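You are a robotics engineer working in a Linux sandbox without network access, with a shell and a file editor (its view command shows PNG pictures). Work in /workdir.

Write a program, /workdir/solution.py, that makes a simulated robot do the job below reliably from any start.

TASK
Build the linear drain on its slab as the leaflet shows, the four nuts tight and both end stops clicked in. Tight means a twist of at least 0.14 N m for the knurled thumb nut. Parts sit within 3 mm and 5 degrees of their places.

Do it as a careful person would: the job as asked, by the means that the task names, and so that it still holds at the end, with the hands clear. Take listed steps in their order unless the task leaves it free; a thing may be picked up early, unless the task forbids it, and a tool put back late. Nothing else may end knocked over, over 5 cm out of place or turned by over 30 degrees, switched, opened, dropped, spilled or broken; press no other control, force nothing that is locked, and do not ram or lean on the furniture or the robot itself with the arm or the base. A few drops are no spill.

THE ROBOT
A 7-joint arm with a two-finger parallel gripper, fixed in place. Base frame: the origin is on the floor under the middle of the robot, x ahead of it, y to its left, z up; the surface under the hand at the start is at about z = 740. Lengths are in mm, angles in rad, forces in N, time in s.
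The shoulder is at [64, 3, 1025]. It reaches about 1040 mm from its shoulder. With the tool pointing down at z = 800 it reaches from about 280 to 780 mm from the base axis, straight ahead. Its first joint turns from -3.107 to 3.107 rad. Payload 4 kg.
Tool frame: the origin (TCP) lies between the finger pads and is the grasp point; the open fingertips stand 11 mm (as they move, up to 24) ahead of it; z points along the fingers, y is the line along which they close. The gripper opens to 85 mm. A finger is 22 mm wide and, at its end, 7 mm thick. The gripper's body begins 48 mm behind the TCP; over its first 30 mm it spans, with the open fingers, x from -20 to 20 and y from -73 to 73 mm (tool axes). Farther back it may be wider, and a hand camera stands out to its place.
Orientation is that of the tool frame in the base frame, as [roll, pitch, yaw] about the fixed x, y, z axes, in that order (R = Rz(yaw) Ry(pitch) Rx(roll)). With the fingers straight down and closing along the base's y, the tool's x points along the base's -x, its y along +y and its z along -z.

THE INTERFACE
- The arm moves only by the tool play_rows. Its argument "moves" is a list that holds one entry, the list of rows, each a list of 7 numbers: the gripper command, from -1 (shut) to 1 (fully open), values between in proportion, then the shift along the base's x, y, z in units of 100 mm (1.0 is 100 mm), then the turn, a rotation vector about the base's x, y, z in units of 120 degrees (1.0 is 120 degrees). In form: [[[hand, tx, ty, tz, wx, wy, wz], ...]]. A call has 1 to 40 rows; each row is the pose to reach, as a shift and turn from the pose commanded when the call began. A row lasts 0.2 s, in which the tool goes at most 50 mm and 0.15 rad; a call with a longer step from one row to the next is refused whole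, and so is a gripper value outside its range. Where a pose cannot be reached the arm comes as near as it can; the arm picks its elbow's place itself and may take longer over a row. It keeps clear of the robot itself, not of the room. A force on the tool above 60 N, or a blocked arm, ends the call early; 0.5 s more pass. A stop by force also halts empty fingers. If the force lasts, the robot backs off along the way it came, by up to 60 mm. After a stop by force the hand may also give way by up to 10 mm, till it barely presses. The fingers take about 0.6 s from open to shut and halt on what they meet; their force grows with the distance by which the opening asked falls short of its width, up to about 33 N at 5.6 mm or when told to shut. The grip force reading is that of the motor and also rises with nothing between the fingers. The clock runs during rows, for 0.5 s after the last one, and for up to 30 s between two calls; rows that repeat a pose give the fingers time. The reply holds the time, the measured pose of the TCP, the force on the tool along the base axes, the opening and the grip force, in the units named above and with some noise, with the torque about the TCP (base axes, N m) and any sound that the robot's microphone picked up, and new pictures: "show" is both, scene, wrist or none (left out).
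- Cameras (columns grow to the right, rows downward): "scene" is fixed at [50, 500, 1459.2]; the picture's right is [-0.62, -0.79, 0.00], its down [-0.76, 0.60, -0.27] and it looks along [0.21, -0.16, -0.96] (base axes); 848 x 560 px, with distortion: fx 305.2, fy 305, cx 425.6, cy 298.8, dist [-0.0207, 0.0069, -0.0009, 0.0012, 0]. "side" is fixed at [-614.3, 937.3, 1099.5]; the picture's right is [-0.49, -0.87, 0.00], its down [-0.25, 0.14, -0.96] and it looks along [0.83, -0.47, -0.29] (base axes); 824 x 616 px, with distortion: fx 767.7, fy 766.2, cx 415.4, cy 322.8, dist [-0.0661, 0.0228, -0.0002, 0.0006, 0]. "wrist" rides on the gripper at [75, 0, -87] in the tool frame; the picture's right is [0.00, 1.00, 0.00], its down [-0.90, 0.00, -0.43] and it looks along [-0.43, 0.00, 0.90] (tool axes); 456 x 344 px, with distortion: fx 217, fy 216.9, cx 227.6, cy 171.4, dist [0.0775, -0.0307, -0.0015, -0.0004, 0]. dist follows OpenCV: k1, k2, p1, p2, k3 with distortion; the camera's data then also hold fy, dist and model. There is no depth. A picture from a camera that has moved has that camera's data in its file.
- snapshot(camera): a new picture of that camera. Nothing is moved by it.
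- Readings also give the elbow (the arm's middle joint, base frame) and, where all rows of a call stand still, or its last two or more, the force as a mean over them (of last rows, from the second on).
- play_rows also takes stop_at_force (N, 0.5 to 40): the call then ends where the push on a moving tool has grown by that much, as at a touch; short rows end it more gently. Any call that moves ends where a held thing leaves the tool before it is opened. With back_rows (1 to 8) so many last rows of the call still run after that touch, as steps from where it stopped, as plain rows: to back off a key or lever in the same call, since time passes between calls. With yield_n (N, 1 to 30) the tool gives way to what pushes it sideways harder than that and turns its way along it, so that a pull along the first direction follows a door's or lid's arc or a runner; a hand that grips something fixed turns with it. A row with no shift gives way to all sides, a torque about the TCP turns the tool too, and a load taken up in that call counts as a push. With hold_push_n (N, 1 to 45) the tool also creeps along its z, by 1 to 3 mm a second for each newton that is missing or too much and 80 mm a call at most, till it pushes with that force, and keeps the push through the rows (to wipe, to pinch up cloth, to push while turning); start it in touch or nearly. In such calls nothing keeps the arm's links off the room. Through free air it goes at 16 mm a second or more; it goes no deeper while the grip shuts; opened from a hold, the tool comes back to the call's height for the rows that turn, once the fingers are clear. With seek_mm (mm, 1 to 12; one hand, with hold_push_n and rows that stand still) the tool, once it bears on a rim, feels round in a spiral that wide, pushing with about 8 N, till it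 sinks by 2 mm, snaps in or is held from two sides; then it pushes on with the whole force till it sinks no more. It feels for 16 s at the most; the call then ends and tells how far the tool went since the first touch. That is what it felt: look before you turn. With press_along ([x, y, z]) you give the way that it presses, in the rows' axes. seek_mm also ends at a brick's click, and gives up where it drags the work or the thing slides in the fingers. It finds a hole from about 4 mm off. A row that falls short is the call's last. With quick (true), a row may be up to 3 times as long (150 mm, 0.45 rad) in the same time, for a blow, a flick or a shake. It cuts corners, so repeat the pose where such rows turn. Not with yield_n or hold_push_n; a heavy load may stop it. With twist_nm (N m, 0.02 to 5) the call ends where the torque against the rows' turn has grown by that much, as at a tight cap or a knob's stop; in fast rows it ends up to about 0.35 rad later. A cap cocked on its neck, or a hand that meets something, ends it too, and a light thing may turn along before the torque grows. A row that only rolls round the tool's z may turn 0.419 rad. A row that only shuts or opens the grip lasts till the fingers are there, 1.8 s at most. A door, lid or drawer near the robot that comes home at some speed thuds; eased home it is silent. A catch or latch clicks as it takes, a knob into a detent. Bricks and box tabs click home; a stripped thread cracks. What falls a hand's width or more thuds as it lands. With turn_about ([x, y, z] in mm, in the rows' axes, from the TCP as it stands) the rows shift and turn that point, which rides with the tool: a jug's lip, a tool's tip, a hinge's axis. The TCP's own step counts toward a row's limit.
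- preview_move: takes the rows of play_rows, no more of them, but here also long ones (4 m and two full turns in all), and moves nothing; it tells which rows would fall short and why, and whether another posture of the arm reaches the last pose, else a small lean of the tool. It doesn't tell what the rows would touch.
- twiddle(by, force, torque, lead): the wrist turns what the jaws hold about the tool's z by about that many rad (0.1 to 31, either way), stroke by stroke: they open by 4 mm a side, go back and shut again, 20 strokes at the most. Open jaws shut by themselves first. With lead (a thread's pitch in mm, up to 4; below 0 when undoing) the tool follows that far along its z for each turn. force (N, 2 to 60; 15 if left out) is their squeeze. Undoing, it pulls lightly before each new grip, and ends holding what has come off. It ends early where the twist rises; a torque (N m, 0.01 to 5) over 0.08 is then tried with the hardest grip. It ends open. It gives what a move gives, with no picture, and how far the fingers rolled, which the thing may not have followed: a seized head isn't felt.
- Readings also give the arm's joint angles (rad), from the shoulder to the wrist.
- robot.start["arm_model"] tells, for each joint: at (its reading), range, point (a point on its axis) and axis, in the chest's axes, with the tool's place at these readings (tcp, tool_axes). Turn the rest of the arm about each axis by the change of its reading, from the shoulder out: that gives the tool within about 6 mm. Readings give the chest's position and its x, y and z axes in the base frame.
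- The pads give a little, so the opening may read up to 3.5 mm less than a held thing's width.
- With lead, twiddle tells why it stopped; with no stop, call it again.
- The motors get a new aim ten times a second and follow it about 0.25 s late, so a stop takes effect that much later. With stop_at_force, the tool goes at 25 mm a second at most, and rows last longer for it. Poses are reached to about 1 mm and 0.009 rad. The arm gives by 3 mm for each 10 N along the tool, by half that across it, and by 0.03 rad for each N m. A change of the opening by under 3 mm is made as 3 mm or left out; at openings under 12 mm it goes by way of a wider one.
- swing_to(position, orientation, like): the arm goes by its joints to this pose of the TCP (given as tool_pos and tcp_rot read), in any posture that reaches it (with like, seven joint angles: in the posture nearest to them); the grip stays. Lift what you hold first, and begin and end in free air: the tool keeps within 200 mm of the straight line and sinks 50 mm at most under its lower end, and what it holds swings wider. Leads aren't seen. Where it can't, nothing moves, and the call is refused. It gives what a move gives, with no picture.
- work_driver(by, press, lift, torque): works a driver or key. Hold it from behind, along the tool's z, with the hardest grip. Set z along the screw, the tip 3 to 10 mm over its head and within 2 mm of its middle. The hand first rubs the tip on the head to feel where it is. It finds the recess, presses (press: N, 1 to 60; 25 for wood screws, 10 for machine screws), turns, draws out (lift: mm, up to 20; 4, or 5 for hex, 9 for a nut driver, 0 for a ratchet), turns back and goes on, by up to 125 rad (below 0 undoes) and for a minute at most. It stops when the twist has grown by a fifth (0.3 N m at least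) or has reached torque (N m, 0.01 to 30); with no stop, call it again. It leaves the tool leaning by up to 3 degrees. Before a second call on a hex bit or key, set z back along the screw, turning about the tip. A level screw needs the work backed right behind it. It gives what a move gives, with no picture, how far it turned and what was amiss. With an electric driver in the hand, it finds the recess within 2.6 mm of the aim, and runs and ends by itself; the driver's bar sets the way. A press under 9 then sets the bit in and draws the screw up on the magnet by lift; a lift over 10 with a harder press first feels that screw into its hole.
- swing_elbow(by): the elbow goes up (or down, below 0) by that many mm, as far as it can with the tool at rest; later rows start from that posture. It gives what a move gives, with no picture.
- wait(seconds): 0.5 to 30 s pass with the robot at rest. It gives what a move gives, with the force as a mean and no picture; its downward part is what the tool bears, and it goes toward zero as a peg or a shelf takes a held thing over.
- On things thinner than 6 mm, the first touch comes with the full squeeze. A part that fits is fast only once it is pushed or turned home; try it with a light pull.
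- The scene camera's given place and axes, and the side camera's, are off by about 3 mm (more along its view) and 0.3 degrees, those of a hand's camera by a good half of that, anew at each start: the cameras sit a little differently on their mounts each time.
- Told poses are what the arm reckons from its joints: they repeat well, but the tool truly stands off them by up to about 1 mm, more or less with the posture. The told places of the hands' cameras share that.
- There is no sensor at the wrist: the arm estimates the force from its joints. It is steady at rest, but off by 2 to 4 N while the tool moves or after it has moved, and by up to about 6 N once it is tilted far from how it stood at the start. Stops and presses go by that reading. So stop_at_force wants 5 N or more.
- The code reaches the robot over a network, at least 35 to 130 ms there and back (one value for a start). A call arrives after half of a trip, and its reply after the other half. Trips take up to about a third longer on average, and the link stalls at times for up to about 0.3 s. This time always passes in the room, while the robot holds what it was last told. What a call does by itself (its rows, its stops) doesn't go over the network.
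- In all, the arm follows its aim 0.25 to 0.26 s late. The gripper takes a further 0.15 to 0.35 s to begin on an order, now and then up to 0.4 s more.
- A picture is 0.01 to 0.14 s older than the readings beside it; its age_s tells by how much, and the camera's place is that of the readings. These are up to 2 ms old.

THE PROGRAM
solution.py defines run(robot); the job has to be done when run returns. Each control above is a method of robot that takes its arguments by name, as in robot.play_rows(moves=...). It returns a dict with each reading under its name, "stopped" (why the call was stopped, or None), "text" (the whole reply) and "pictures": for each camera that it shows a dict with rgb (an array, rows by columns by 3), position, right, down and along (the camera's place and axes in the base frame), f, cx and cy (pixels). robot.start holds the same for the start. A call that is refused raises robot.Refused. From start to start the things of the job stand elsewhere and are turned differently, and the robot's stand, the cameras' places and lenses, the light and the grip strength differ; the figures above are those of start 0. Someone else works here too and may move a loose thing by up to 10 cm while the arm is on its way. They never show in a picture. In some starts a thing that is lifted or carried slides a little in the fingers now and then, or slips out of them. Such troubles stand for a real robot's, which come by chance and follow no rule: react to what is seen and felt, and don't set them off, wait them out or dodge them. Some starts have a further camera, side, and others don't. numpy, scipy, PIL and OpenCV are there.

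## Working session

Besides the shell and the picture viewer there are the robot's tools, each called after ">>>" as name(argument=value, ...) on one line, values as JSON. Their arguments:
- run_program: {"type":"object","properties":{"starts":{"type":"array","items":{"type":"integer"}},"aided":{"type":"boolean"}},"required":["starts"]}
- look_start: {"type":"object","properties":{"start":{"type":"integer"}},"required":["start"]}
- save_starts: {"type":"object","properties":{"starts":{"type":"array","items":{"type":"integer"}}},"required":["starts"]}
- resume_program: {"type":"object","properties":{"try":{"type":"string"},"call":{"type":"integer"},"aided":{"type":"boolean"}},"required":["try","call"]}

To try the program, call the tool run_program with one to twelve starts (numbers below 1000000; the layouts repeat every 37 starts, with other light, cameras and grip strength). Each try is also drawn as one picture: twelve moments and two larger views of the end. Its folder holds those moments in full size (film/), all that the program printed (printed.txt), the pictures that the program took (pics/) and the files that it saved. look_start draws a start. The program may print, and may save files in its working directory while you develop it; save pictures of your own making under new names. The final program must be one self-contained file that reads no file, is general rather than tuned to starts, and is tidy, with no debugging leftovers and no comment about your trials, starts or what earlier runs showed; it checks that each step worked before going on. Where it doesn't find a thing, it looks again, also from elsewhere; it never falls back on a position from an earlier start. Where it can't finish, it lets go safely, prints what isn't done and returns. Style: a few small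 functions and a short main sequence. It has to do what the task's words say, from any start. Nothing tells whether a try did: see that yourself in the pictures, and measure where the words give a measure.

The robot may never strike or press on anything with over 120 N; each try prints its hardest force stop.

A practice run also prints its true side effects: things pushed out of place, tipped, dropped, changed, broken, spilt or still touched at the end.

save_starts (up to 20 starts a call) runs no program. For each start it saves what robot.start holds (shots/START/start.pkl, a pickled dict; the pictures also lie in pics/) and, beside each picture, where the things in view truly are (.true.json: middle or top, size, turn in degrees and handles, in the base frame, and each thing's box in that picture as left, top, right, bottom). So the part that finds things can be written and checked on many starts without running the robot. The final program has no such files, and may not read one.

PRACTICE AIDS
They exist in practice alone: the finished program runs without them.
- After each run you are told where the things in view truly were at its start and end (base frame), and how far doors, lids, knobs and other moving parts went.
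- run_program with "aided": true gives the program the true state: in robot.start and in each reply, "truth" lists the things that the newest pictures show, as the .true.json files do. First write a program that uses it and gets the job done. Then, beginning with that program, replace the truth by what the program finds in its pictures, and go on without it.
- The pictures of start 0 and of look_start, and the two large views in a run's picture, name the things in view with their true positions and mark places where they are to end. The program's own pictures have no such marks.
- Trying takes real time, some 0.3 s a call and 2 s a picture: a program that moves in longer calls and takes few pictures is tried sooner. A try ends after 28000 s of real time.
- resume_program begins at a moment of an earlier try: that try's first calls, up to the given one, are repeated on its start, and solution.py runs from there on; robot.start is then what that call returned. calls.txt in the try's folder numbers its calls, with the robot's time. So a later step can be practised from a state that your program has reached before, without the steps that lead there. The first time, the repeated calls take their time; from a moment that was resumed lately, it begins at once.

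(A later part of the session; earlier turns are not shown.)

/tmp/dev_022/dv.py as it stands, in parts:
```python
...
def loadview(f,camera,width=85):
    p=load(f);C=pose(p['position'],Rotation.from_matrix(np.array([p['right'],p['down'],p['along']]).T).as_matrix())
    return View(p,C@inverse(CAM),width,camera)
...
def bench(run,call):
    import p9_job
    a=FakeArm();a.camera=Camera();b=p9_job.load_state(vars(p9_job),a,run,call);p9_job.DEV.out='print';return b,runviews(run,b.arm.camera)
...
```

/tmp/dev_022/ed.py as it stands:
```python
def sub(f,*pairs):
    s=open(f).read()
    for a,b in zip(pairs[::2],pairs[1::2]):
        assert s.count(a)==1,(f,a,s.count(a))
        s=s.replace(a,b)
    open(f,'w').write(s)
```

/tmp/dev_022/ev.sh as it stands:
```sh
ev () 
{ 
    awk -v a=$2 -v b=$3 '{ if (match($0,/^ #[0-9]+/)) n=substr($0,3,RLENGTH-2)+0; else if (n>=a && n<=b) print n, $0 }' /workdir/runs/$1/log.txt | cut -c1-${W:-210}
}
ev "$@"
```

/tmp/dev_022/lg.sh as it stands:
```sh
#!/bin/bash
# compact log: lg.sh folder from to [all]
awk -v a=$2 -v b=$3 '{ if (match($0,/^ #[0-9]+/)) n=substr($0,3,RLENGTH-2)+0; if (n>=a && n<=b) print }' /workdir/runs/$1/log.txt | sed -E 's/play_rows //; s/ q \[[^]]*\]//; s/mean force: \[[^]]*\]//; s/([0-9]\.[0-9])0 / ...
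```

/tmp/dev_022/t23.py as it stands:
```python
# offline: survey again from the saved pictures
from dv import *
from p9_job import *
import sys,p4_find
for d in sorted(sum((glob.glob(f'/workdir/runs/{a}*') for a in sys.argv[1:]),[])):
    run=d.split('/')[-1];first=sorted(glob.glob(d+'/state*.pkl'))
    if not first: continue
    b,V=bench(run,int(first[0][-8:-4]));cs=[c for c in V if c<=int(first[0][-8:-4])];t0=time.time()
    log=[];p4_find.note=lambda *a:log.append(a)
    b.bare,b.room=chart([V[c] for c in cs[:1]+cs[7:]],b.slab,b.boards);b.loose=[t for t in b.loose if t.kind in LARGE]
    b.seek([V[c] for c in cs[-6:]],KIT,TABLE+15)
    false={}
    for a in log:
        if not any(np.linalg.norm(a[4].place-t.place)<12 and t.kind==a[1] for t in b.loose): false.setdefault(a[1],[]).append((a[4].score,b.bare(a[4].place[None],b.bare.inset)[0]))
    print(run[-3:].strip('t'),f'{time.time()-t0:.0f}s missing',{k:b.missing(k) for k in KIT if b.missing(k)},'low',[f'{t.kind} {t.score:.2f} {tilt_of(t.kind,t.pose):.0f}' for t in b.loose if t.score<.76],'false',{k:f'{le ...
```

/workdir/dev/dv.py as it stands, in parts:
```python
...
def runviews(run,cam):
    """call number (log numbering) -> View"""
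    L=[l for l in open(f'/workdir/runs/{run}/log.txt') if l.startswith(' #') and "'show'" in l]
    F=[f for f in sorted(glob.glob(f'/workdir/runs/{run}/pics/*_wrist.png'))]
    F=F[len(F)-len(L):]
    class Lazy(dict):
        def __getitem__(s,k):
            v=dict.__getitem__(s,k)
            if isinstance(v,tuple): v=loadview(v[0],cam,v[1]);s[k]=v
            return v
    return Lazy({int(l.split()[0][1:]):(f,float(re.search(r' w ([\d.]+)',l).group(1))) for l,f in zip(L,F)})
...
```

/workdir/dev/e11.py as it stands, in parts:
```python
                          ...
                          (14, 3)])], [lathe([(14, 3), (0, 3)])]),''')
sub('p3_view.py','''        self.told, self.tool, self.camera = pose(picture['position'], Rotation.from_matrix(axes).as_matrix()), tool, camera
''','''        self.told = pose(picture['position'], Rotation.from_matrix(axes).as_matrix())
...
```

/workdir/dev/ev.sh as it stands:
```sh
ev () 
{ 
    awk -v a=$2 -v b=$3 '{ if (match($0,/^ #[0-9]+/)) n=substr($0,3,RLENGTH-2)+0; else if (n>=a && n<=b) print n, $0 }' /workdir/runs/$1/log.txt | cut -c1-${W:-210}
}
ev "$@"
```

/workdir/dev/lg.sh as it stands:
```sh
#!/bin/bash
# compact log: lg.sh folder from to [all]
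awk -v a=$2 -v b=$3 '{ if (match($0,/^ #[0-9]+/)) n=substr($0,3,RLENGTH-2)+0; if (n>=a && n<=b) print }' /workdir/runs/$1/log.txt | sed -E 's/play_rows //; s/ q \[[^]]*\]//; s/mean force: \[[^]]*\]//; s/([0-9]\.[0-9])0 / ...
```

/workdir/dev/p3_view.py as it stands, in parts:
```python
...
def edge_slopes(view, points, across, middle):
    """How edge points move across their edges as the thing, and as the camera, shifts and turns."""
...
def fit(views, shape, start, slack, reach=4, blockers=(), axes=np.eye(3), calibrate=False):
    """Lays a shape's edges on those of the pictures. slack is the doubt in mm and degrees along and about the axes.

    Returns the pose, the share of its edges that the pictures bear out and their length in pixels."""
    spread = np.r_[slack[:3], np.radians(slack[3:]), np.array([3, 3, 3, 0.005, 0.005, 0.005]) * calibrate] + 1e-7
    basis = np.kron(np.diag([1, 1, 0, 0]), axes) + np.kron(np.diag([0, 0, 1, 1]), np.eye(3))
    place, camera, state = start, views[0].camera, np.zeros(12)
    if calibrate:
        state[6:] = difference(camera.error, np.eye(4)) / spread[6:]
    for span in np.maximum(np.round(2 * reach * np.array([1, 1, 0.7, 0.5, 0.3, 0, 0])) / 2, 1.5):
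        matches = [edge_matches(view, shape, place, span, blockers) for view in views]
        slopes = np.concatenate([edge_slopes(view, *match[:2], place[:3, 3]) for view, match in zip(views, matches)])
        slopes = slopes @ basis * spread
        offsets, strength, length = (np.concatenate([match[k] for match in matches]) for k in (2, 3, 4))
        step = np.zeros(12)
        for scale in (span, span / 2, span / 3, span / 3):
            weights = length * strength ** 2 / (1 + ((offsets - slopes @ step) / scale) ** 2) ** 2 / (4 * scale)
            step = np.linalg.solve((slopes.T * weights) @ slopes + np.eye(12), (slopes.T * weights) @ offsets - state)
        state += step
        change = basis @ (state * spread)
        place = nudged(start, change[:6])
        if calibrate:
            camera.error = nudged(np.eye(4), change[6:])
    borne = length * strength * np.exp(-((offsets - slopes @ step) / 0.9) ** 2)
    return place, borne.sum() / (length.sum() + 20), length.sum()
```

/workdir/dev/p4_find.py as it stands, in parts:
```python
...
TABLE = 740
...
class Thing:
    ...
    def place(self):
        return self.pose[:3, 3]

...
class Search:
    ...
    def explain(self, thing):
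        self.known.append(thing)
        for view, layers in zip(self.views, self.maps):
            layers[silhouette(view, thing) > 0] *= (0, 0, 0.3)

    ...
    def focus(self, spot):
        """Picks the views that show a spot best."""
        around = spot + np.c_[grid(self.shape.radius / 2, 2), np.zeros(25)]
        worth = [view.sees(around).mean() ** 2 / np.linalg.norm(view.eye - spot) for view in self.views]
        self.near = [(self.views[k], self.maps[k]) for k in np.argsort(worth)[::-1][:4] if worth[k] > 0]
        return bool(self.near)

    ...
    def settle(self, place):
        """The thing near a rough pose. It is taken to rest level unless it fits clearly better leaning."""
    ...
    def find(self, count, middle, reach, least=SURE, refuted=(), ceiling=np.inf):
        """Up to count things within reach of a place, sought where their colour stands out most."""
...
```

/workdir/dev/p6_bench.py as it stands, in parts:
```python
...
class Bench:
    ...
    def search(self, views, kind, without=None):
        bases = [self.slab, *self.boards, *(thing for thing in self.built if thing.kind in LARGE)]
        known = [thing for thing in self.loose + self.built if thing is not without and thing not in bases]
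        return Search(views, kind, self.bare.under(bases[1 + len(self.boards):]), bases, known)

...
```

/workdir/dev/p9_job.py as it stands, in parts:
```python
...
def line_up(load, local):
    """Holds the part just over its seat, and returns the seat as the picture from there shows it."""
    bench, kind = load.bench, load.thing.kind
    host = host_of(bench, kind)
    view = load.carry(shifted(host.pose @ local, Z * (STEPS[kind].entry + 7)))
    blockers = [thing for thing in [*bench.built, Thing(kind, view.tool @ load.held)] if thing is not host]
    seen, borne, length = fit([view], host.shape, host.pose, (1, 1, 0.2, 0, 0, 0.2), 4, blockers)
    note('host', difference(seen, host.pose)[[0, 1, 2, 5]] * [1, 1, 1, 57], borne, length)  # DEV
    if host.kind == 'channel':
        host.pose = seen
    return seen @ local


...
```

View /workdir/dev/m1.png

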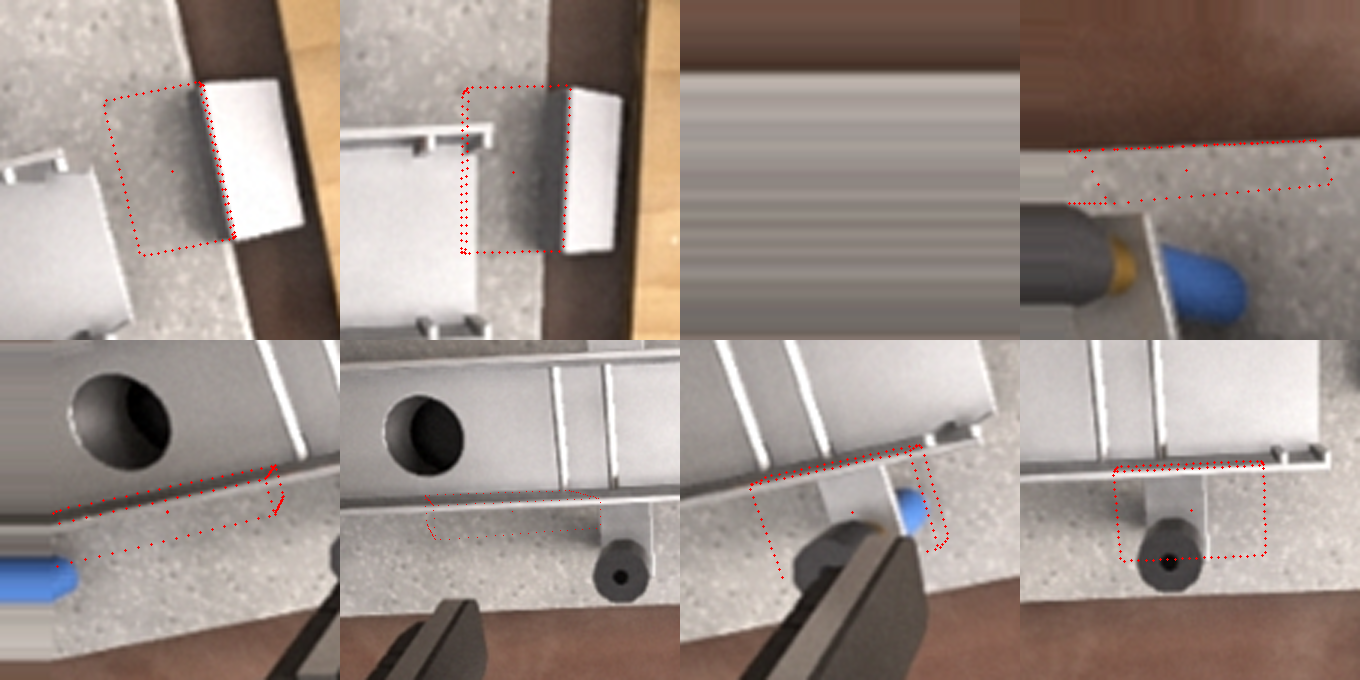

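```bash
cd /workdir/runs; for d in 01[5-9]_* 02*_*; do [ -f $d/log.txt ] || continue; awk -v d=$d '{ if (match($0,/^ #[0-9]+/)) {n=substr($0,3,RLENGTH-2)+0; last=$0} else if ($0 ~ /^MISHAP.*end stop/ && c++<2) {match(last,/\[[^]]*\]/); print d, n, $0, substr(last,RSTART,RLENGTH)} }' $d/log.txt; done; cd /workdir/dev; for d in ../runs/02[1-9]_*; do grep -hE "^(found|refit|anew).*end stop" $d/log.txt | grep -E "^refit" | grep -vE "z\[-?0\.0?[0-9]? -?0\.0?[0-9]? 1\.\]" | head -2 | sed "s|^|$(basename $d) |" | cut -c1-110; done
```

```text
019_start62 315 MISHAP the end stop is not fast in its seat [525.1 394.3 875.]
019_start62 337 MISHAP the end stop is not fast in its seat [524.8 394.8 876.4]
019_start63 290 MISHAP the end stop is not fast in its seat [384.5 394.6 875.6]
019_start63 312 MISHAP the end stop is not fast in its seat [384.5 394.7 875.6]
019_start64 292 MISHAP the end stop is not fast in its seat [488.3 427.9 875.5]
019_start64 314 MISHAP the end stop is not fast in its seat [488.9 428.6 874.9]
019_start65 350 MISHAP the end stop is not fast in its seat [382.9 396.8 876.3]
019_start65 371 MISHAP the end stop is not fast in its seat [383.2 395.7 877.]
019_start66 317 MISHAP the end stop is not fast in its seat [487.6 360.1 876.2]
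019_start66 339 MISHAP the end stop is not fast in its seat [485.8 359. 877.7]
019_start67 292 MISHAP the end stop is not fast in its seat [381.4 394.4 875.2]
019_start67 314 MISHAP the end stop is not fast in its seat [379.6 394.3 875.9]
019_start68 293 MISHAP the end stop is not fast in its seat [489.6 359.9 874.9]
019_start68 314 MISHAP the end stop is not fast in its seat [489.7 359.6 874.1]
019_start70 292 MISHAP the end stop is not fast in its seat [418.6 428.9 877.]
019_start70 313 MISHAP the end stop is not fast in its seat [417.7 427.6 876.2]
019_start71 346 MISHAP the end stop is not fast in its seat [380.7 463.5 876.7]
019_start71 368 MISHAP the end stop is not fast in its seat [380.9 463.5 875.7]
019_start72 289 MISHAP the end stop is not fast in its seat [348.4 360.9 876.3]
019_start72 311 MISHAP the end stop is not fast in its seat [348. 359.8 876.3]
022_start103 357 MISHAP the end stop has moved [215.1 333.2 801.9]
022_start103 389 MISHAP the end stop has moved [260.5 274.9 780.4]
023_start114 305 MISHAP the end stop is not in the fingers [517.5 301.2 872.2]
023_start116 315 MISHAP the end stop is not fast in its seat [416.7 430.7 896.5]
023_start116 321 MISHAP the end stop has moved [419.9 433.7 857.3]
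026_start133 345 MISHAP the end stop is not in the fingers [465.6 411.8 881.8]
026_start17 380 MISHAP the end stop has moved [758.1 427.7 833.8]
026_start17 394 MISHAP the end stop has moved [298.8 559.6 859.]
029_start140 366 MISHAP the end stop is not in the fingers [508.5 350.2 874.5]
029_start140 406 MISHAP the end stop is not in the fingers [418.2 552.2 802.3]
021_start95 refit <end stop [530.8 349.9 756.6] z[-1. -0.02 0.] x-178.7 s0.82> [-0.16 0.37 0.03 -0. 0. 0.37]
021_start95 refit <end stop [530.9 349.8 756.6] z[-1. -0.01 -0.] x0.9 s0.96> [0.04 -0.02 0.02 0. -0. -0.38]
022_start102 refit <end stop [467.7 362.5 757.7] z[0.24 0.97 0.] x75.8 s0.86> [-0.27 -0.32 0.05 0. -0. 0.06]
022_start102 refit <end stop [467.7 362.5 757.6] z[0.24 0.97 -0.] x-104.1 s0.92> [-0.03 -0.08 -0.02 -0. 0. 0.1
022_start103 refit <end stop [272.3 213.7 744.1] z[-0.66 0.7 0.27] x156.4 s0.23> [1.91 1.87 -0.53 -0.19 0.71 -
022_start103 refit <end stop [279.2 212.5 744.6] z[-0.64 0.73 0.23] x149.0 s0.23> [0.25 -0.02 0.42 -3.27 0.48 
022_start105 refit <end stop [565.2 318.3 756.2] z[0.66 0.75 0.] x48.5 s0.89> [0.16 -0.3 -0.11 0. -0. -0.87]
022_start105 refit <end stop [565. 317.7 759.2] z[0.65 0.76 0.02] x132.5 s0.99> [-0.15 -0.58 3.03 6.4 5.79 0.6
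022_start107 refit <end stop [488.1 384.9 756.9] z[0.29 0.96 0.] x72.7 s0.80> [0.12 -0.88 -0.05 0. -0. -0.31]
022_start107 refit <end stop [487.7 385. 756.9] z[0.27 0.96 -0.] x-105.7 s0.81> [-0.33 0.12 0.01 -0. 0. 1.57]
023_start116 refit <end stop [419. 432.7 822.2] z[-0.41 -0.41 0.81] x134.6 s0.89> [1.92 2.27 8.76 -37.43 -38.8
023_start116 refit <end stop [418.3 432.2 823.5] z[-0.4 -0.4 0.83] x134.3 s0.73> [-0.72 -0.46 1.28 -0.64 0.9 -
023_start118 refit <end stop [572.2 317.1 756.9] z[0.58 0.81 0.] x54.3 s0.87> [0.35 -0.02 0.07 0. -0. -0.38]
023_start118 refit <end stop [571.4 316.3 759.5] z[0.57 0.82 0.] x142.9 s0.92> [-0.81 -0.8 2.55 3.67 4.8 0.61]
024_start132 refit <end stop [530.5 350.7 757.2] z[-1. -0.02 0.] x-178.5 s0.77> [-0.37 0.28 -0.06 -0. 0. 0.36]
024_start132 refit <end stop [530.8 349.9 762.] z[1. 0.02 -0.08] x118.3 s0.93> [0.26 -0.78 4.79 7.79 -14.26 17
026_start139 refit <end stop [467.4 362.9 758.1] z[0.24 0.97 0.] x75.7 s0.91> [-0.06 -0.25 -0. 0. -0. -0.09]
026_start139 refit <end stop [467.3 363. 758.1] z[0.24 0.97 -0.] x-104.1 s0.86> [-0.06 0.13 -0.01 -0. 0. 0.25]
026_start142 refit <end stop [567.6 319. 759.3] z[0.63 0.77 0.08] x96.8 s0.96> [-0.23 -0.51 2.26 6.79 0.72 1.4
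026_start142 refit <end stop [568.1 320. 757.] z[0.66 0.75 -0.] x-87.7 s0.89> [0.5 0.94 -2.32 -6.8 -0.68 -2.12
026_start17 refit <end stop [744.9 451.4 768.] z[0.27 -0.25 0.93] x46.6 s0.67> [-8.24 0.17 11.4 -4.87 27.95 7.
026_start17 refit <end stop [745.4 452. 768.] z[0.29 -0.22 0.93] x50.2 s0.34> [0.52 0.62 0.01 -0.58 -0.03 3.53
029_start140 refit <end stop [416.2 556.1 789.] z[-0.48 0.38 0.79] x45.3 s0.77> [10.46 2.65 -2.29 -75.29 -60.5
029_start140 refit <end stop [416.1 555.5 789.] z[-0.49 0.37 0.79] x44.8 s0.78> [-0.07 -0.61 -0.02 1.19 -0.68 
029_start144 refit <end stop [489.2 386. 757.4] z[0.29 0.96 0.] x72.9 s0.95> [0.07 -0.27 -0.02 0. -0. -0.28]
029_start144 refit <end stop [489.1 385.8 757.4] z[0.29 0.96 -0.] x-107.1 s0.96> [-0.15 -0.26 0. -0. 0. -0.01]
029_start17 refit <end stop [752.5 452.1 757.1] z[-0.22 -0.33 0.92] x51.1 s0.37> [-0.16 1.12 -0.1 -1.68 -2.22 
```

```bash
cd /workdir/dev; W=175 bash ev.sh 029_start147 498 600 | grep -v relocated | head -70; ./lg.sh 029_start147 505 535 | grep "^ #" | cut -c1-170
```

```text
499 pressed 0.14
500 short [-0.39 -0.27 5.34]
500 STATE 500 built 16 loose 4 cpu 109
502 anew <carrier [77.5 685. 756.6] z[0. 0. 1.] x45.0 s0.94> <carrier [77.5 685. 756.6] z[0. 0. 1.] x45.0 s0.94>
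502 refit <carrier [77.5 685. 756.6] z[0. 0. 1.] x45.0 s0.94> [0.97 0.48 -0.04 -0. 0. -0.02]
502 building <carrier [77.5 685. 756.6] z[0. 0. 1.] x45.0 s0.94> 0.28 60 60 44.97 134.64
504 refit <carrier [77.7 684.9 756.6] z[-0. -0. 1.] x45.1 s0.86> [0.2 -0.2 -0.08 0. -0. 0.1]
504 refit <carrier [77.5 684.8 756.4] z[0. 0. 1.] x45.0 s0.98> [-0.2 -0.04 -0.2 -0. 0. -0.07]
509 MISHAP the carrier is not in the fingers
515 inspected carrier [1.62 -2.98 0.12 -0.06] 0.00
517 inspected carrier [-4.04 0.6 0.06 0.] 0.00
521 found carrier [58.1 536.1 748.53] 0.42 <carrier [116.2 628.7 762.8] z[-0.13 0.12 0.99] x60.6 s1.06>
523 anew <carrier [113.3 623.9 757.] z[0. -0. 1.] x60.6 s0.97> <carrier [113.3 623.9 757.] z[0. 0. 1.] x60.6 s0.97>
523 refit <carrier [113.3 623.9 757.] z[0. -0. 1.] x60.6 s0.97> [-2.83 -4.73 -5.82 6.67 7.16 -0.13]
523 turning <carrier [113.3 623.9 757.] z[0. -0. 1.] x60.6 s0.97> 8.33 46 53 tool [0.87 -0.49 -0. 0.13 0.23 -0.97] <carrier [44.5 670.9 756.9] z[0. 0. 1.] x74.9 s1.00> [0.07 0
525 refit <carrier [113.3 623.6 756.9] z[-0. 0. 1.] x60.1 s0.73> [0. -0.31 -0.07 -0. -0. -0.51]
525 refit <carrier [113.2 623.8 757.] z[0. -0. 1.] x60.5 s0.91> [-0.16 0.23 0.11 0. 0. 0.38]
530 MISHAP the carrier is not in the fingers
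536 inspected carrier [1.59 -3.16 0.14 -0.03] 0.00
538 inspected carrier [-4.58 0.86 0.05 0.] 0.00
542 found carrier [60.2 541.9 748.53] 0.41 <carrier [111.3 627.3 756.9] z[-0. 0. 1.] x59.9 s0.83>
544 anew <carrier [109.3 623.2 757.] z[0. -0. 1.] x60.9 s0.99> <carrier [109.3 623.2 757.] z[0. 0. 1.] x60.9 s0.99>
544 refit <carrier [109.3 623.2 757.] z[0. -0. 1.] x60.9 s0.99> [-1.99 -4.09 0.04 0. 0. 0.96]
544 turning <carrier [109.3 623.2 757.] z[0. -0. 1.] x60.9 s0.99> 7.36 46 53 tool [0.87 -0.49 -0. -0. 0. -1.] <carrier [486.9 211. 757.] z[0. 0. 1.] x14.9 s1.00> [-0. -0. -1.]
546 refit <carrier [107.3 619.4 756.9] z[-0. 0. 1.] x60.3 s0.71> [-1.99 -3.73 -0.03 -0. -0. -0.62]
546 refit <carrier [107.1 619.5 757.] z[0. -0. 1.] x60.7 s0.87> [-0.19 0.1 0.07 0. 0. 0.45]
557 anew <carrier [493. 211. 756.9] z[-0. -0. 1.] x15.3 s1.00> <carrier [0. 0. 0.] z[0. 0. 1.] x0.0 s0.00>
557 refit <carrier [493. 211. 756.9] z[-0. -0. 1.] x15.3 s1.00> [6.14 0.05 -0.06 0.1 -0.08 0.38]
557 building <carrier [493. 211. 756.9] z[-0. -0. 1.] x15.3 s1.00> 0.92 60 60 15.25 134.62
560 pressed 6.33
561 short [-0.05 0.1 4.6]
563 refit <carrier [492.8 211.8 757.] z[0. 0. 1.] x14.2 s0.82> [-0.2 0.77 0.06 -0. 0. -1.06]
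563 refit <carrier [498.8 213. 762.6] z[0.13 -0.22 0.97] x14.9 s1.11> [5.93 1.23 5.59 12.66 7.45 0.21]
566 MISHAP the carrier is not in the fingers
572 refit <carrier [499.6 213.5 762.4] z[0.12 -0.21 0.97] x13.8 s0.00> [0.78 0.48 -0.13 -0.63 -0.12 -1.08]
572 found carrier [320.16 369.91 768.77] 0.43 <carrier [0. 0. 0.] z[0. 0. 1.] x0.0 s0.00>
572 found carrier [573.16 250.31 760.98] 0.41 <carrier [495.3 232.8 756.9] z[-0. 0. 1.] x12.6 s1.01>
572 NO GRASP <carrier [499.6 213.5 762.4] z[0.12 -0.21 0.97] x13.8 s0.00>
574 anew <carrier [495.4 233.3 756.9] z[0. -0. 1.] x12.8 s0.99> <carrier [495.4 233.3 756.9] z[-0. -0. 1.] x12.8 s0.99>
574 refit <carrier [495.4 233.3 756.9] z[0. -0. 1.] x12.8 s0.99> [0.12 0.55 -0. 0. 0. 0.24]
574 building <carrier [495.4 233.3 756.9] z[0. -0. 1.] x12.8 s0.99> 0.98 60 60 12.80 134.64
577 pressed -0.49
578 short [0.27 0.37 4.73]
580 refit <carrier [495.5 233.2 756.7] z[-0. 0. 1.] x12.2 s0.86> [0.02 -0.1 -0.13 -0. -0. -0.6]
580 refit <carrier [495.3 232.9 756.5] z[0. -0. 1.] x12.4 s0.99> [-0.13 -0.29 -0.25 0. 0. 0.24]
585 MISHAP the carrier is not in the fingers
591 inspected carrier [1.63 -3.34 0.1 -0.07] 0.00
593 inspected carrier [-4.22 0.54 0.06 0.] 0.00
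597 found carrier [403.1 212. 760.98] 0.47 <carrier [496.4 232.1 756.4] z[0. -0. 1.] x12.2 s1.06>
599 anew <carrier [497. 232.4 756.8] z[-0. 0. 1.] x12.3 s1.00> <carrier [497. 232.4 756.8] z[-0. -0. 1.] x12.3 s1.00>
599 refit <carrier [497. 232.4 756.8] z[-0. 0. 1.] x12.3 s1.00> [0.59 0.29 0.49 -0. -0. 0.09]
599 building <carrier [497. 232.4 756.8] z[-0. 0. 1.] x12.3 s1.00> 0.27 60 60 12.33 134.64
 #505 t1859.8 [77.6 684.6 791.] F [0. 2. -0.1] w 60.5 g 0.1  
 #506 {'stop_at_force': 8} t1861.5 [77.9 684.2 774.6] F [1. 0.7 1.4] w 60.5 g 0.1 
 #507 t1863.5 [77.7 685.2 775.8] F [1.1 1.1 2.5] w 45.5 g 30.8  
 #508 t1864.8 [76.7 685. 789.8] F [0.5 -0.9 -0.8] w 45.5 g 30.1 
 #509 t1867.6 [154.7 614.3 860.7] F [0.4 0.3 0.3] w 0.0 g 24.5 stopped in row 11: the held thing left the tool; the commanded pose is now the measured one STOP
 #510 t1869.5 [154.7 614.5 860.9] F [0.4 0.4 0.6] w 59.8 g 0.2  
 #511 t1871.2 [154.8 614.4 890.4] F [1.4 1.6 1.5] w 59.8 g 0.0 
 #512 t1874.3 [235.4 471.5 948.] F [0.1 0.3 0.4] w 84.7 g 0.1  
 #514 t1877.3 [235.5 472.2 912.4] F [0.3 0.3 0.9] w 84.7 g 0.1  
 #516 t1880.3 [266. 503.6 957.4] F [1.1 0.1 -0.4] w 84.7 g 0.1  
 #518 t1883.7 [178.1 525.6 910.3] F [0.5 1.6 1.8] w 84.7 g 0.0  
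 #520 t1886.8 [114.5 595.6 910.6] F [-1.6 0.8 1.5] w 84.7 g 0.2  
 #522 t1892.1 [110.9 574. 902.7] F [1. 1. -0.5] w 84.7 g 0.1  
 #524 t1897.8 [66.5 541.1 791.9] F [0.2 0.6 0.] w 84.7 g 0.0 
 #526 t1901.0 [66.6 541.3 792.2] F [0.2 0.5 0.2] w 52.8 g 0.0  
 #527 {'stop_at_force': 8} t1902.6 [66.4 541.1 776.1] F [1. -1.2 1.4] w 52.8 g 0.2 
 #528 t1904.8 [66.4 541.1 776.2] F [0.7 -0.7 1.3] w 45.8 g 30.4  
 #529 t1906.3 [66.2 541.1 792.1] F [0.6 0.4 -2.3] w 45.8 g 30.5 
 #530 t1907.5 [64.8 541.9 845.4] F [-0.5 0.4 -0.3] w 20.6 g 2.7 stopped in row 4: the held thing left the tool; the commanded pose is now the measured one STOP
 #531 t1909.4 [65.1 541.8 845.2] F [-0.6 0.8 -0.2] w 52.8 g 0.0  
 #532 t1911.2 [64.4 542.3 875.6] F [0.6 -0.6 0.8] w 52.8 g 0.0 
 #533 t1914.5 [234.7 471.6 948.4] F [1.7 0.7 1.2] w 85.0 g 0.1  
 #535 t1917.5 [235.5 471.6 913.] F [-0.3 1. 1.6] w 85.0 g 0.1  
```

```bash
cd /workdir/dev; W=175 bash ev.sh 029_start152 450 560 | grep -v relocated | head -60
```

```text
450 anew <carrier [209.3 586.6 756.9] z[0. 0. 1.] x43.9 s0.91> <carrier [209.3 586.6 756.9] z[-0. -0. 1.] x43.9 s0.91>
450 refit <carrier [209.3 586.6 756.9] z[0. 0. 1.] x43.9 s0.91> [0.95 0.47 0.01 -0. 0. 0.15]
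450 building <carrier [209.3 586.6 756.9] z[0. 0. 1.] x43.9 s0.91> 0.19 60 60 43.91 135.03
452 refit <carrier [209.5 586.3 756.9] z[-0. -0. 1.] x44.2 s0.73> [0.22 -0.23 -0.02 0. -0. 0.33]
452 refit <carrier [209.2 586.3 756.6] z[0. 0. 1.] x44.0 s0.90> [-0.36 -0. -0.28 -0. 0. -0.27]
458 host [0.12 0.11 -0.01 -0.05] 0.42 370.84
460 lowered [-0.64 0.62 3.57]
464 inspected carrier [2.28 -2.07 0.03 0.22] 0.84
464 heard 
467 pressed 6.08
468 short [0.05 -0.1 3.65]
471 pressed 1.27
472 short [0.1 0.42 3.39]
472 MISHAP the carrier is not fast in its seat
476 anew <carrier [364.5 414.1 825.2] z[0. 0. 1.] x-44.8 s0.82> <carrier [354.3 421.5 800.] z[-0. 0. 1.] x135.0 s0.72>
476 refit <carrier [364.5 414.1 825.2] z[0. 0. 1.] x-44.8 s0.82> [0.6 -0.67 1.86 -0.04 0.09 0.03]
476 building <carrier [364.5 414.1 825.2] z[0. 0. 1.] x-44.8 s0.82> 0.45 60 60 -44.77 134.97
478 refit <carrier [364.4 413.9 822.8] z[-0.02 0.03 1.] x-44.9 s0.83> [-0.08 -0.25 -2.44 -1.87 -0.95 -0.11]
478 refit <carrier [363.3 415. 824.2] z[0.05 0.09 0.99] x-44.9 s0.88> [-1.07 1.12 1.46 -3.37 3.79 -0.16]
484 host [0.25 0.35 0.05 0.07] 0.47 345.84
486 lowered [0.33 0.56 2.21]
490 inspected carrier [-0.22 0.75 0.11 0.16] 0.77
490 heard 
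493 pressed 7.23
494 short [-0.2 0.15 4.35]
497 pressed 0.82
498 short [-0.18 -0.31 5.11]
498 MISHAP the carrier is not fast in its seat
502 anew <carrier [359.9 420.1 823.4] z[-0.03 0.04 1.] x-44.8 s0.80> <carrier [392. 455.5 824.] z[-0. 0. 1.] x135.2 s0.09>
502 refit <carrier [359.9 420.1 823.4] z[-0.03 0.04 1.] x-44.8 s0.80> [-1.73 2.15 -0.1 -2.55 -1.6 -0.06]
502 building <carrier [359.9 420.1 823.4] z[-0.03 0.04 1.] x-44.8 s0.80> 2.48 60 60 -44.84 135.04
504 refit <carrier [359.9 420.2 823.7] z[-0.03 0.06 1.] x-44.7 s0.82> [-0.01 0.04 0.33 -0.63 -0.25 0.14]
504 refit <carrier [359.6 420.4 823.5] z[-0.03 0.05 1.] x-44.8 s0.84> [-0.25 0.22 -0.26 0.26 0.32 -0.11]
516 anew <carrier [479.8 174.6 757.3] z[0. 0. 1.] x-15.3 s0.87> <carrier [486.6 172.7 757.3] z[-0. 0. 1.] x164.7 s0.92>
516 refit <carrier [486.6 172.7 757.3] z[-0. 0. 1.] x164.7 s0.92> [8.5 -2.5 -0.11 -0.14 -0.06 178.79]
516 building <carrier [486.6 172.7 757.3] z[-0. 0. 1.] x164.7 s0.92> 0.84 60 60 -15.34 135.04
519 pressed -0.75
520 short [-0.27 -0.06 5.06]
522 refit <carrier [486.7 172.8 757.] z[0. -0. 1.] x164.7 s0.81> [0.03 0.13 -0.27 0. 0. 0.03]
522 refit <carrier [486.5 172.8 757.] z[-0. 0. 1.] x164.7 s0.88> [-0.2 -0.02 -0.09 -0. -0. -0.02]
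528 host [-0.81 -0.61 -0.02 0.01] 0.37 375.25
530 lowered [0.45 0.16 4.5]
531 sought [-2.05 1.26 0.8]
533 short [1.25 -0.45 4.1]
535 inspected carrier [0.52 -0.65 -0.7 0.05] 0.93
535 heard 
538 pressed 0.16
539 short [0.14 -0.04 3.82]
542 pressed 0.34
543 short [-0.28 -0.02 5.95]
543 STATE 543 built 17 loose 3 cpu 120
545 refit <strip [718.6 214.4 758.8] z[0. -0. 1.] x45.0 s1.10> [0.11 0.34 -0.01 0. 0. 0.16]
545 building <strip [718.6 214.4 758.8] z[0. -0. 1.] x45.0 s1.10> 0.55 53 53 45.01 -44.90
547 refit <strip [718.5 214.3 758.8] z[-0. 0. 1.] x45.0 s1.00> [-0.15 -0.18 -0.06 -0. -0. -0.01]
547 refit <strip [718.5 214.3 758.8] z[0. -0. 1.] x45.0 s1.09> [0.05 0.06 -0. 0. 0. -0.]
553 held strip [1.06 -0.07 -0.23 1.76] 0.83 [0.4 0.23 1.59 -0.39] 0.82
553 host [-0.41 0.97 0.01 -0.03] 0.51 246.09
555 lowered [0.37 0.18 0.64]
559 inspected strip [1.12 -0.97 0.07 -0.05] 1.03
559 heard 
```

```bash
cd /workdir/runs; for d in 02[2-9]_*; do [ -f $d/log.txt ] || continue; awk -v d=$d '/^building <carrier/{k=1;s=""} /^building <strip/{if(k)print d, s; k=0} k&&/^lowered/{s=s" L"$NF} k&&/^sought/{s=s" S"$NF} k&&/^pressed/{s=s" p"$2} k&&/^MISHAP/{print d, s, "MISHAP"; k=0}' $d/log.txt; done | sed 's/_start/_/; s/\]//g' | paste - - - | column -t -s$'\t' | cut -c1-170
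```

```text
bash: column: command not found
```

```bash
cd /workdir/runs; for d in 02[2-9]_*; do [ -f $d/log.txt ] || continue; awk -v d=$d '/^building <carrier/{k=1;s=""} /^building <strip/{if(k)print d, s; k=0} k&&/^lowered/{s=s" L"$NF} k&&/^sought/{s=s" S"$NF} k&&/^pressed/{s=s" p"$2} k&&/^MISHAP/{print d, s, "MISHAP"; k=0}' $d/log.txt; done | grep " L" | sed 's/_start/_/; s/\]//g' | paste -d'|' - - - | cut -c1-170
```

```text
022_100  L-1.29 p0.11 p0.15|022_101  L3.23 p-0.14 p0.09|022_102  L-1.21 p0.18 p0.23
022_104  L-0.39 p0.15 p0.02|022_105  L-0.66 p0.20 p0.44|022_106  L-0.42 p0.51 p0.25
022_107  L0.23 p0.45 p0.20|022_108  L6.25 S6.75 L9.44 S5.64 L11.93 S11.83 MISHAP|022_108  L8.75 S8.55 L9.98 S4.98 L11.25 S11.45 MISHAP
022_108  L5.42 S4.22 L5.75 S3.55 p0.67 p0.19|022_109  L-0.32 p0.95 p0.80|022_99  L0.65 p0.26 p0.44
023_111  L-0.25 p-0.65 p-0.58|023_112  L3.26 p6.91 p1.83 MISHAP|023_112  L0.99 p1.31 p7.54 MISHAP
023_112  L1.37 p7.08 p1.51 MISHAP|023_112  L1.58 p7.88 p1.31 MISHAP|023_112  L0.66 p0.27 p0.69
023_113  L0.66 p0.29 p0.34|023_114  L0.19 p-0.02 p0.04|023_115  L4.44 S1.74 p2.69 p0.55 MISHAP
023_115  L0.32 p0.27 p0.03|023_116  L1.29 p0.24 p0.19|023_117  L1.62 p0.48 p0.47
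023_118  L1.28 p0.87 p0.74|023_120  L-0.19 p-0.02 p0.13|023_121  L0.64 p0.19 p0.42
023_122  L0.86 p0.78 p0.64|024_123  L-0.12 p0.34 p0.58|024_124  L0.33 p0.11 p0.03
024_125  L0.19 p0.51 p0.40|024_126  L0.38 p0.87 p1.19|024_127  L-0.11 p0.81 p0.70
024_128  L5.96 S2.26 p0.06 p-0.22|024_129  L3.64 p7.52 p2.12 MISHAP|024_129  L0.2 p0.83 p1.03
024_130  L-0.34 p-0.04 p0.22|024_131  L1.41 p0.46 p0.67|024_132  L0.8 p0.30 p0.25
024_134  L0.39 p0.43 p0.29|026_133  L1.57 p0.27 p0.68|026_135  L0.92 p0.38 p0.42
026_136  L1.25 p0.11 p0.12|026_137  L0.97 p0.36 p0.45|026_138  L-0.34 p-0.50 p-0.39
026_139  L-0.27 p-0.62 p-0.76|026_141  L3.65 p-0.22 p0.16|026_142  L-0.03 p0.12 p-0.11
026_30  L-0.7 p0.19 p0.53|027_1014  L6.29 S5.59 L7.27 S6.47 L5.75 S6.15 MISHAP|028_1014  p-0.49 L5.15 S3.45 p0.89 p2.70 MISHAP
028_1014  L-0.25 p0.23 p0.15|029_143  L0.66 p0.55 p0.80|029_144  L-0.3 p-0.08 p0.03
029_145  L0.18 p0.02 p-0.06|029_146  L-0.75 p-0.62 p-0.24|029_147  p-0.38 L0.07 p-0.28 p-0.35
029_148  L5.61 S2.01 p0.68 p0.49|029_149  L-0.31 p-0.52 p-0.33|029_150  L0.17 p0.56 p0.20
029_151  L0.41 p0.26 p0.40|029_152  L3.57 p6.08 p1.27 MISHAP|029_152  L2.21 p7.23 p0.82 MISHAP
029_152  p-0.75 L4.5 S0.8 p0.16 p0.34|029_17  L0.55 p0.13 p-0.03|
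```

```bash
cd /workdir/dev; mkdir -p /tmp/v29 && cp p*.py /tmp/v29/; cat t23.py; grep -n "fit(" p*.py | grep -v "def \|refit("
```

```text
# offline: survey again from the saved pictures
from dv import *
from p9_job import *
import sys,p4_find,p6_bench
for d in sorted(sum((glob.glob(f'/workdir/runs/{a}*') for a in sys.argv[1:]),[])):
    run=d.split('/')[-1];first=sorted(glob.glob(d+'/state*.pkl'))
    if not first: continue
    b,V=bench(run,int(first[0][-8:-4]));cs=[c for c in V if c<=int(first[0][-8:-4])];t0=time.time();old=b.loose
    log=[];p4_find.note=p6_bench.note=lambda *a:log.append(a)
    tg=np.r_[SHOULDER[:2], TABLE] + turn(Z, 60) @ X * 560
    slab=len(Search([V[cs[0]]],'slab',Ground(tg)).find(1,tg,450,.85))
    vs=[V[c] for c in cs[:1]+cs[7:9]];b.boards=find_boards(vs,b.slab);b.bare,b.room=chart(vs,b.slab,b.boards);b.loose=[];log.clear();b.seek(vs,('channel','carrier'),TABLE+15)
    b.bare,b.room=chart([V[c] for c in cs[:1]+cs[7:]],b.slab,b.boards)
    b.seek([V[c] for c in cs[-6:]],KIT,TABLE+15)
    false={}
    for a in log:
        if a[4].score>.6 and not any(np.linalg.norm(a[4].place-t.place)<12 and t.kind==a[1] for t in b.loose): false.setdefault(a[1],[]).append(a[4].score)
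    new=[f'{t.kind} {t.score:.2f}' for t in b.loose if not any(o.kind==t.kind and np.linalg.norm(o.place-t.place)<5 for o in old)]
    print(run[9:],'' if slab else 'NOSLAB',*[f'MISSING {k}' for k in KIT if b.missing(k)],*[f'low {t.kind} {t.score:.2f} {tilt_of(t.kind,t.pose):.0f}' for t in b.loose if t.score<.74],*[f'false {k} {max(v):.2f}' for k,v in false.items()],*['new '+n for n in new],end=' | ',flush=True)
p4_find.py:144:            place, borne, _ = fit(views, self.shape, place, slack, reach, self.known, axes)
p4_find.py:146:            outline = fit(views, SHAPES['plate'], place, slack, 2, self.known, axes)[1]
p6_bench.py:21:        slab.pose = fit(views, slab.shape, slab.pose, (9, 9, 0.7, 0.1, 0.1, 3), reach, calibrate=True)[0]
p6_bench.py:59:        boards.append(Thing('board', fit(views, shape, rough, (3, 3, 0, 0, 0, 1.5), 3, [slab])[0]))
p6_bench.py:207:            seen, borne, _ = fit(views, self.slab.shape, seen, (6, 6, 0.1, 0, 0, 2), reach, self.built)
p9_job.py:39:    seen, borne, length = fit([view], host.shape, host.pose, (1, 1, 0.2, 0, 0, 0.2), 4, blockers)
```

```bash
cd /workdir/dev; grep -n "def unit" -A3 p1_geo.py; python3 - <<'E'
from ed import sub
sub('p3_view.py',
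"""    Returns the pose, the share of its edges that the pictures bear out and their length in pixels.\"\"\"""",
"""    Returns the pose and the share of its edges that the pictures bear out, in all and in the worst direction.\"\"\"""",
"""        slopes = np.concatenate([edge_slopes(view, *match[:2], place[:3, 3]) for view, match in zip(views, matches)])
        slopes = slopes @ basis * spread
""",
"""        moves = np.concatenate([edge_slopes(view, *match[:2], place[:3, 3]) for view, match in zip(views, matches)])
        slopes = moves @ basis * spread
""",
"""    return place, borne.sum() / (length.sum() + 20), length.sum()""",
"""    facing = np.cos(np.arctan2(moves[:, 1:2], moves[:, :1]) - np.radians(range(0, 180, 15))) ** 2
    return place, borne.sum() / (length.sum() + 20), (borne @ facing / (length @ facing + 10)).min()""")
sub('p9_job.py',"seen, borne, length = fit([view], host.shape, host.pose, (1, 1, 0.2, 0, 0, 0.2), 4, blockers)",
"seen = fit([view], host.shape, host.pose, (1, 1, 0.2, 0, 0, 0.2), 4, blockers)[0]",
"* [1, 1, 1, 57], borne, length)  # DEV","* [1, 1, 1, 57])  # DEV")
E
cat > t66.py <<'E'
# borne / worst for true and false end stops
from dv import *
from p9_job import *
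import sys,p4_find,p6_bench
from multiprocessing import Pool
def one(d):
    run=d.split('/')[-1];first=sorted(glob.glob(d+'/state*.pkl'))
    b,V=bench(run,int(first[0][-8:-4]));cs=[c for c in V if c<=int(first[0][-8:-4])];old=[t for t in b.loose if t.kind=='end stop']
    F=sorted(glob.glob(d+'/pics/*_wrist.png'))[1:];vs=[loadview(f,b.arm.camera) for f in F[len(cs)-6:len(cs)]]
    log=[];p4_find.note=p6_bench.note=lambda *a:log.append(a)
    b.loose=[t for t in b.loose if t.kind not in('end stop',)]
    s=b.search(vs,'end stop');out=[]
    for t in old:
        s.focus(t.place);u=s.settle(t.pose);_,bo,w=fit([v for v,_ in s.near],u.shape,u.pose,(.1,)*6,2,s.known);out.append(f'T{u.score:.2f} {bo:.2f} {w/bo:.2f}')
    for t in old: s.explain(t)
    s.find(1,b.slab.place,650,2,(),TABLE+15)
    for a in log:
        u=a[4]
        if u.score>.6:
            s.focus(u.place);_,bo,w=fit([v for v,_ in s.near],u.shape,u.pose,(.1,)*6,2,s.known);out.append(f'F{u.score:.2f} {bo:.2f} {w/bo:.2f}')
    return run[9:]+' '+' | '.join(out)
D=sorted(sum((glob.glob(f'/workdir/runs/{a}*') for a in sys.argv[1:]),[]))
with Pool(6) as p:
    for r in p.imap(one,D): print(r,flush=True)
E
nproc; time OMP_NUM_THREADS=1 python3 t66.py 029 026
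```

```text
24:def unit(v):
25-    return v / (np.linalg.norm(v, axis=-1, keepdims=True) + 1e-12)
26-
27-
2
1014 T0.94 0.65 0.81 | T0.90 0.58 0.87 | F0.65 0.47 0.19 | F0.64 0.38 0.38 | F0.66 0.42 0.25 | F0.60 0.34 0.31
133 T0.90 0.59 0.82 | T0.77 0.47 0.68
135 T0.82 0.53 0.91 | T0.90 0.59 0.84
136 T0.84 0.54 1.00 | T0.86 0.54 0.91 | F0.67 0.44 0.71 | F0.63 0.36 0.43
137 T0.81 0.53 0.82 | T0.85 0.58 0.79
138 T0.94 0.67 0.88 | T0.95 0.68 0.81 | F0.62 0.35 0.42 | F0.68 0.41 0.43
139 T1.02 0.67 0.88 | T0.80 0.50 0.97 | F0.70 0.44 0.89 | F0.61 0.39 0.13 | F0.62 0.38 0.31
140 T0.93 0.63 0.92 | T0.78 0.54 0.96 | F0.61 0.41 0.26 | F0.66 0.42 0.41
141 T0.89 0.61 0.93 | T0.97 0.67 0.79 | F0.62 0.36 0.39
142 T0.98 0.64 0.86 | T0.87 0.58 0.92
17 T0.90 0.57 0.82 | T0.80 0.56 0.84 | F0.83 0.53 0.80 | F0.63 0.35 0.30 | F0.80 0.52 0.74
30 T0.86 0.53 0.87 | T0.76 0.47 0.84 | F0.71 0.44 0.24 | F0.70 0.44 0.85
140 T0.95 0.66 0.88 | T0.81 0.55 0.96 | F0.66 0.42 0.44
143 T0.92 0.62 0.83 | T0.76 0.48 0.98 | F0.73 0.48 0.65 | F0.63 0.41 0.29 | F0.66 0.39 0.40 | F0.63 0.46 0.72 | F0.73 0.48 0.65
144 T0.97 0.64 0.91 | T0.79 0.53 0.90 | F0.76 0.48 0.83 | F0.64 0.41 0.14
145 T0.94 0.64 0.82 | T0.86 0.57 0.72 | F0.63 0.38 0.48
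146 T0.93 0.64 0.83 | T0.93 0.63 0.69 | F0.72 0.45 0.80 | F0.76 0.48 0.62
147 T0.92 0.64 0.85 | T1.00 0.69 0.82
148 T0.95 0.63 0.73 | T0.69 0.40 0.92
149 T0.89 0.59 0.91 | T0.73 0.44 0.90 | F0.61 0.35 0.56 | F0.68 0.44 0.38
150 T0.92 0.63 0.80 | T0.96 0.66 0.77
151 T0.80 0.51 0.91 | T0.77 0.45 0.96 | F0.62 0.35 0.45
152 T0.85 0.54 0.93 | T0.90 0.59 0.85 | F0.61 0.43 0.15 | F0.60 0.35 0.36 | F0.76 0.51 0.11
17 T0.83 0.50 0.91 | T0.80 0.56 0.85 | F0.72 0.42 0.94 | F0.64 0.36 0.37
real	3m29.922s
user	6m47.971s
sys	0m0.837s
```

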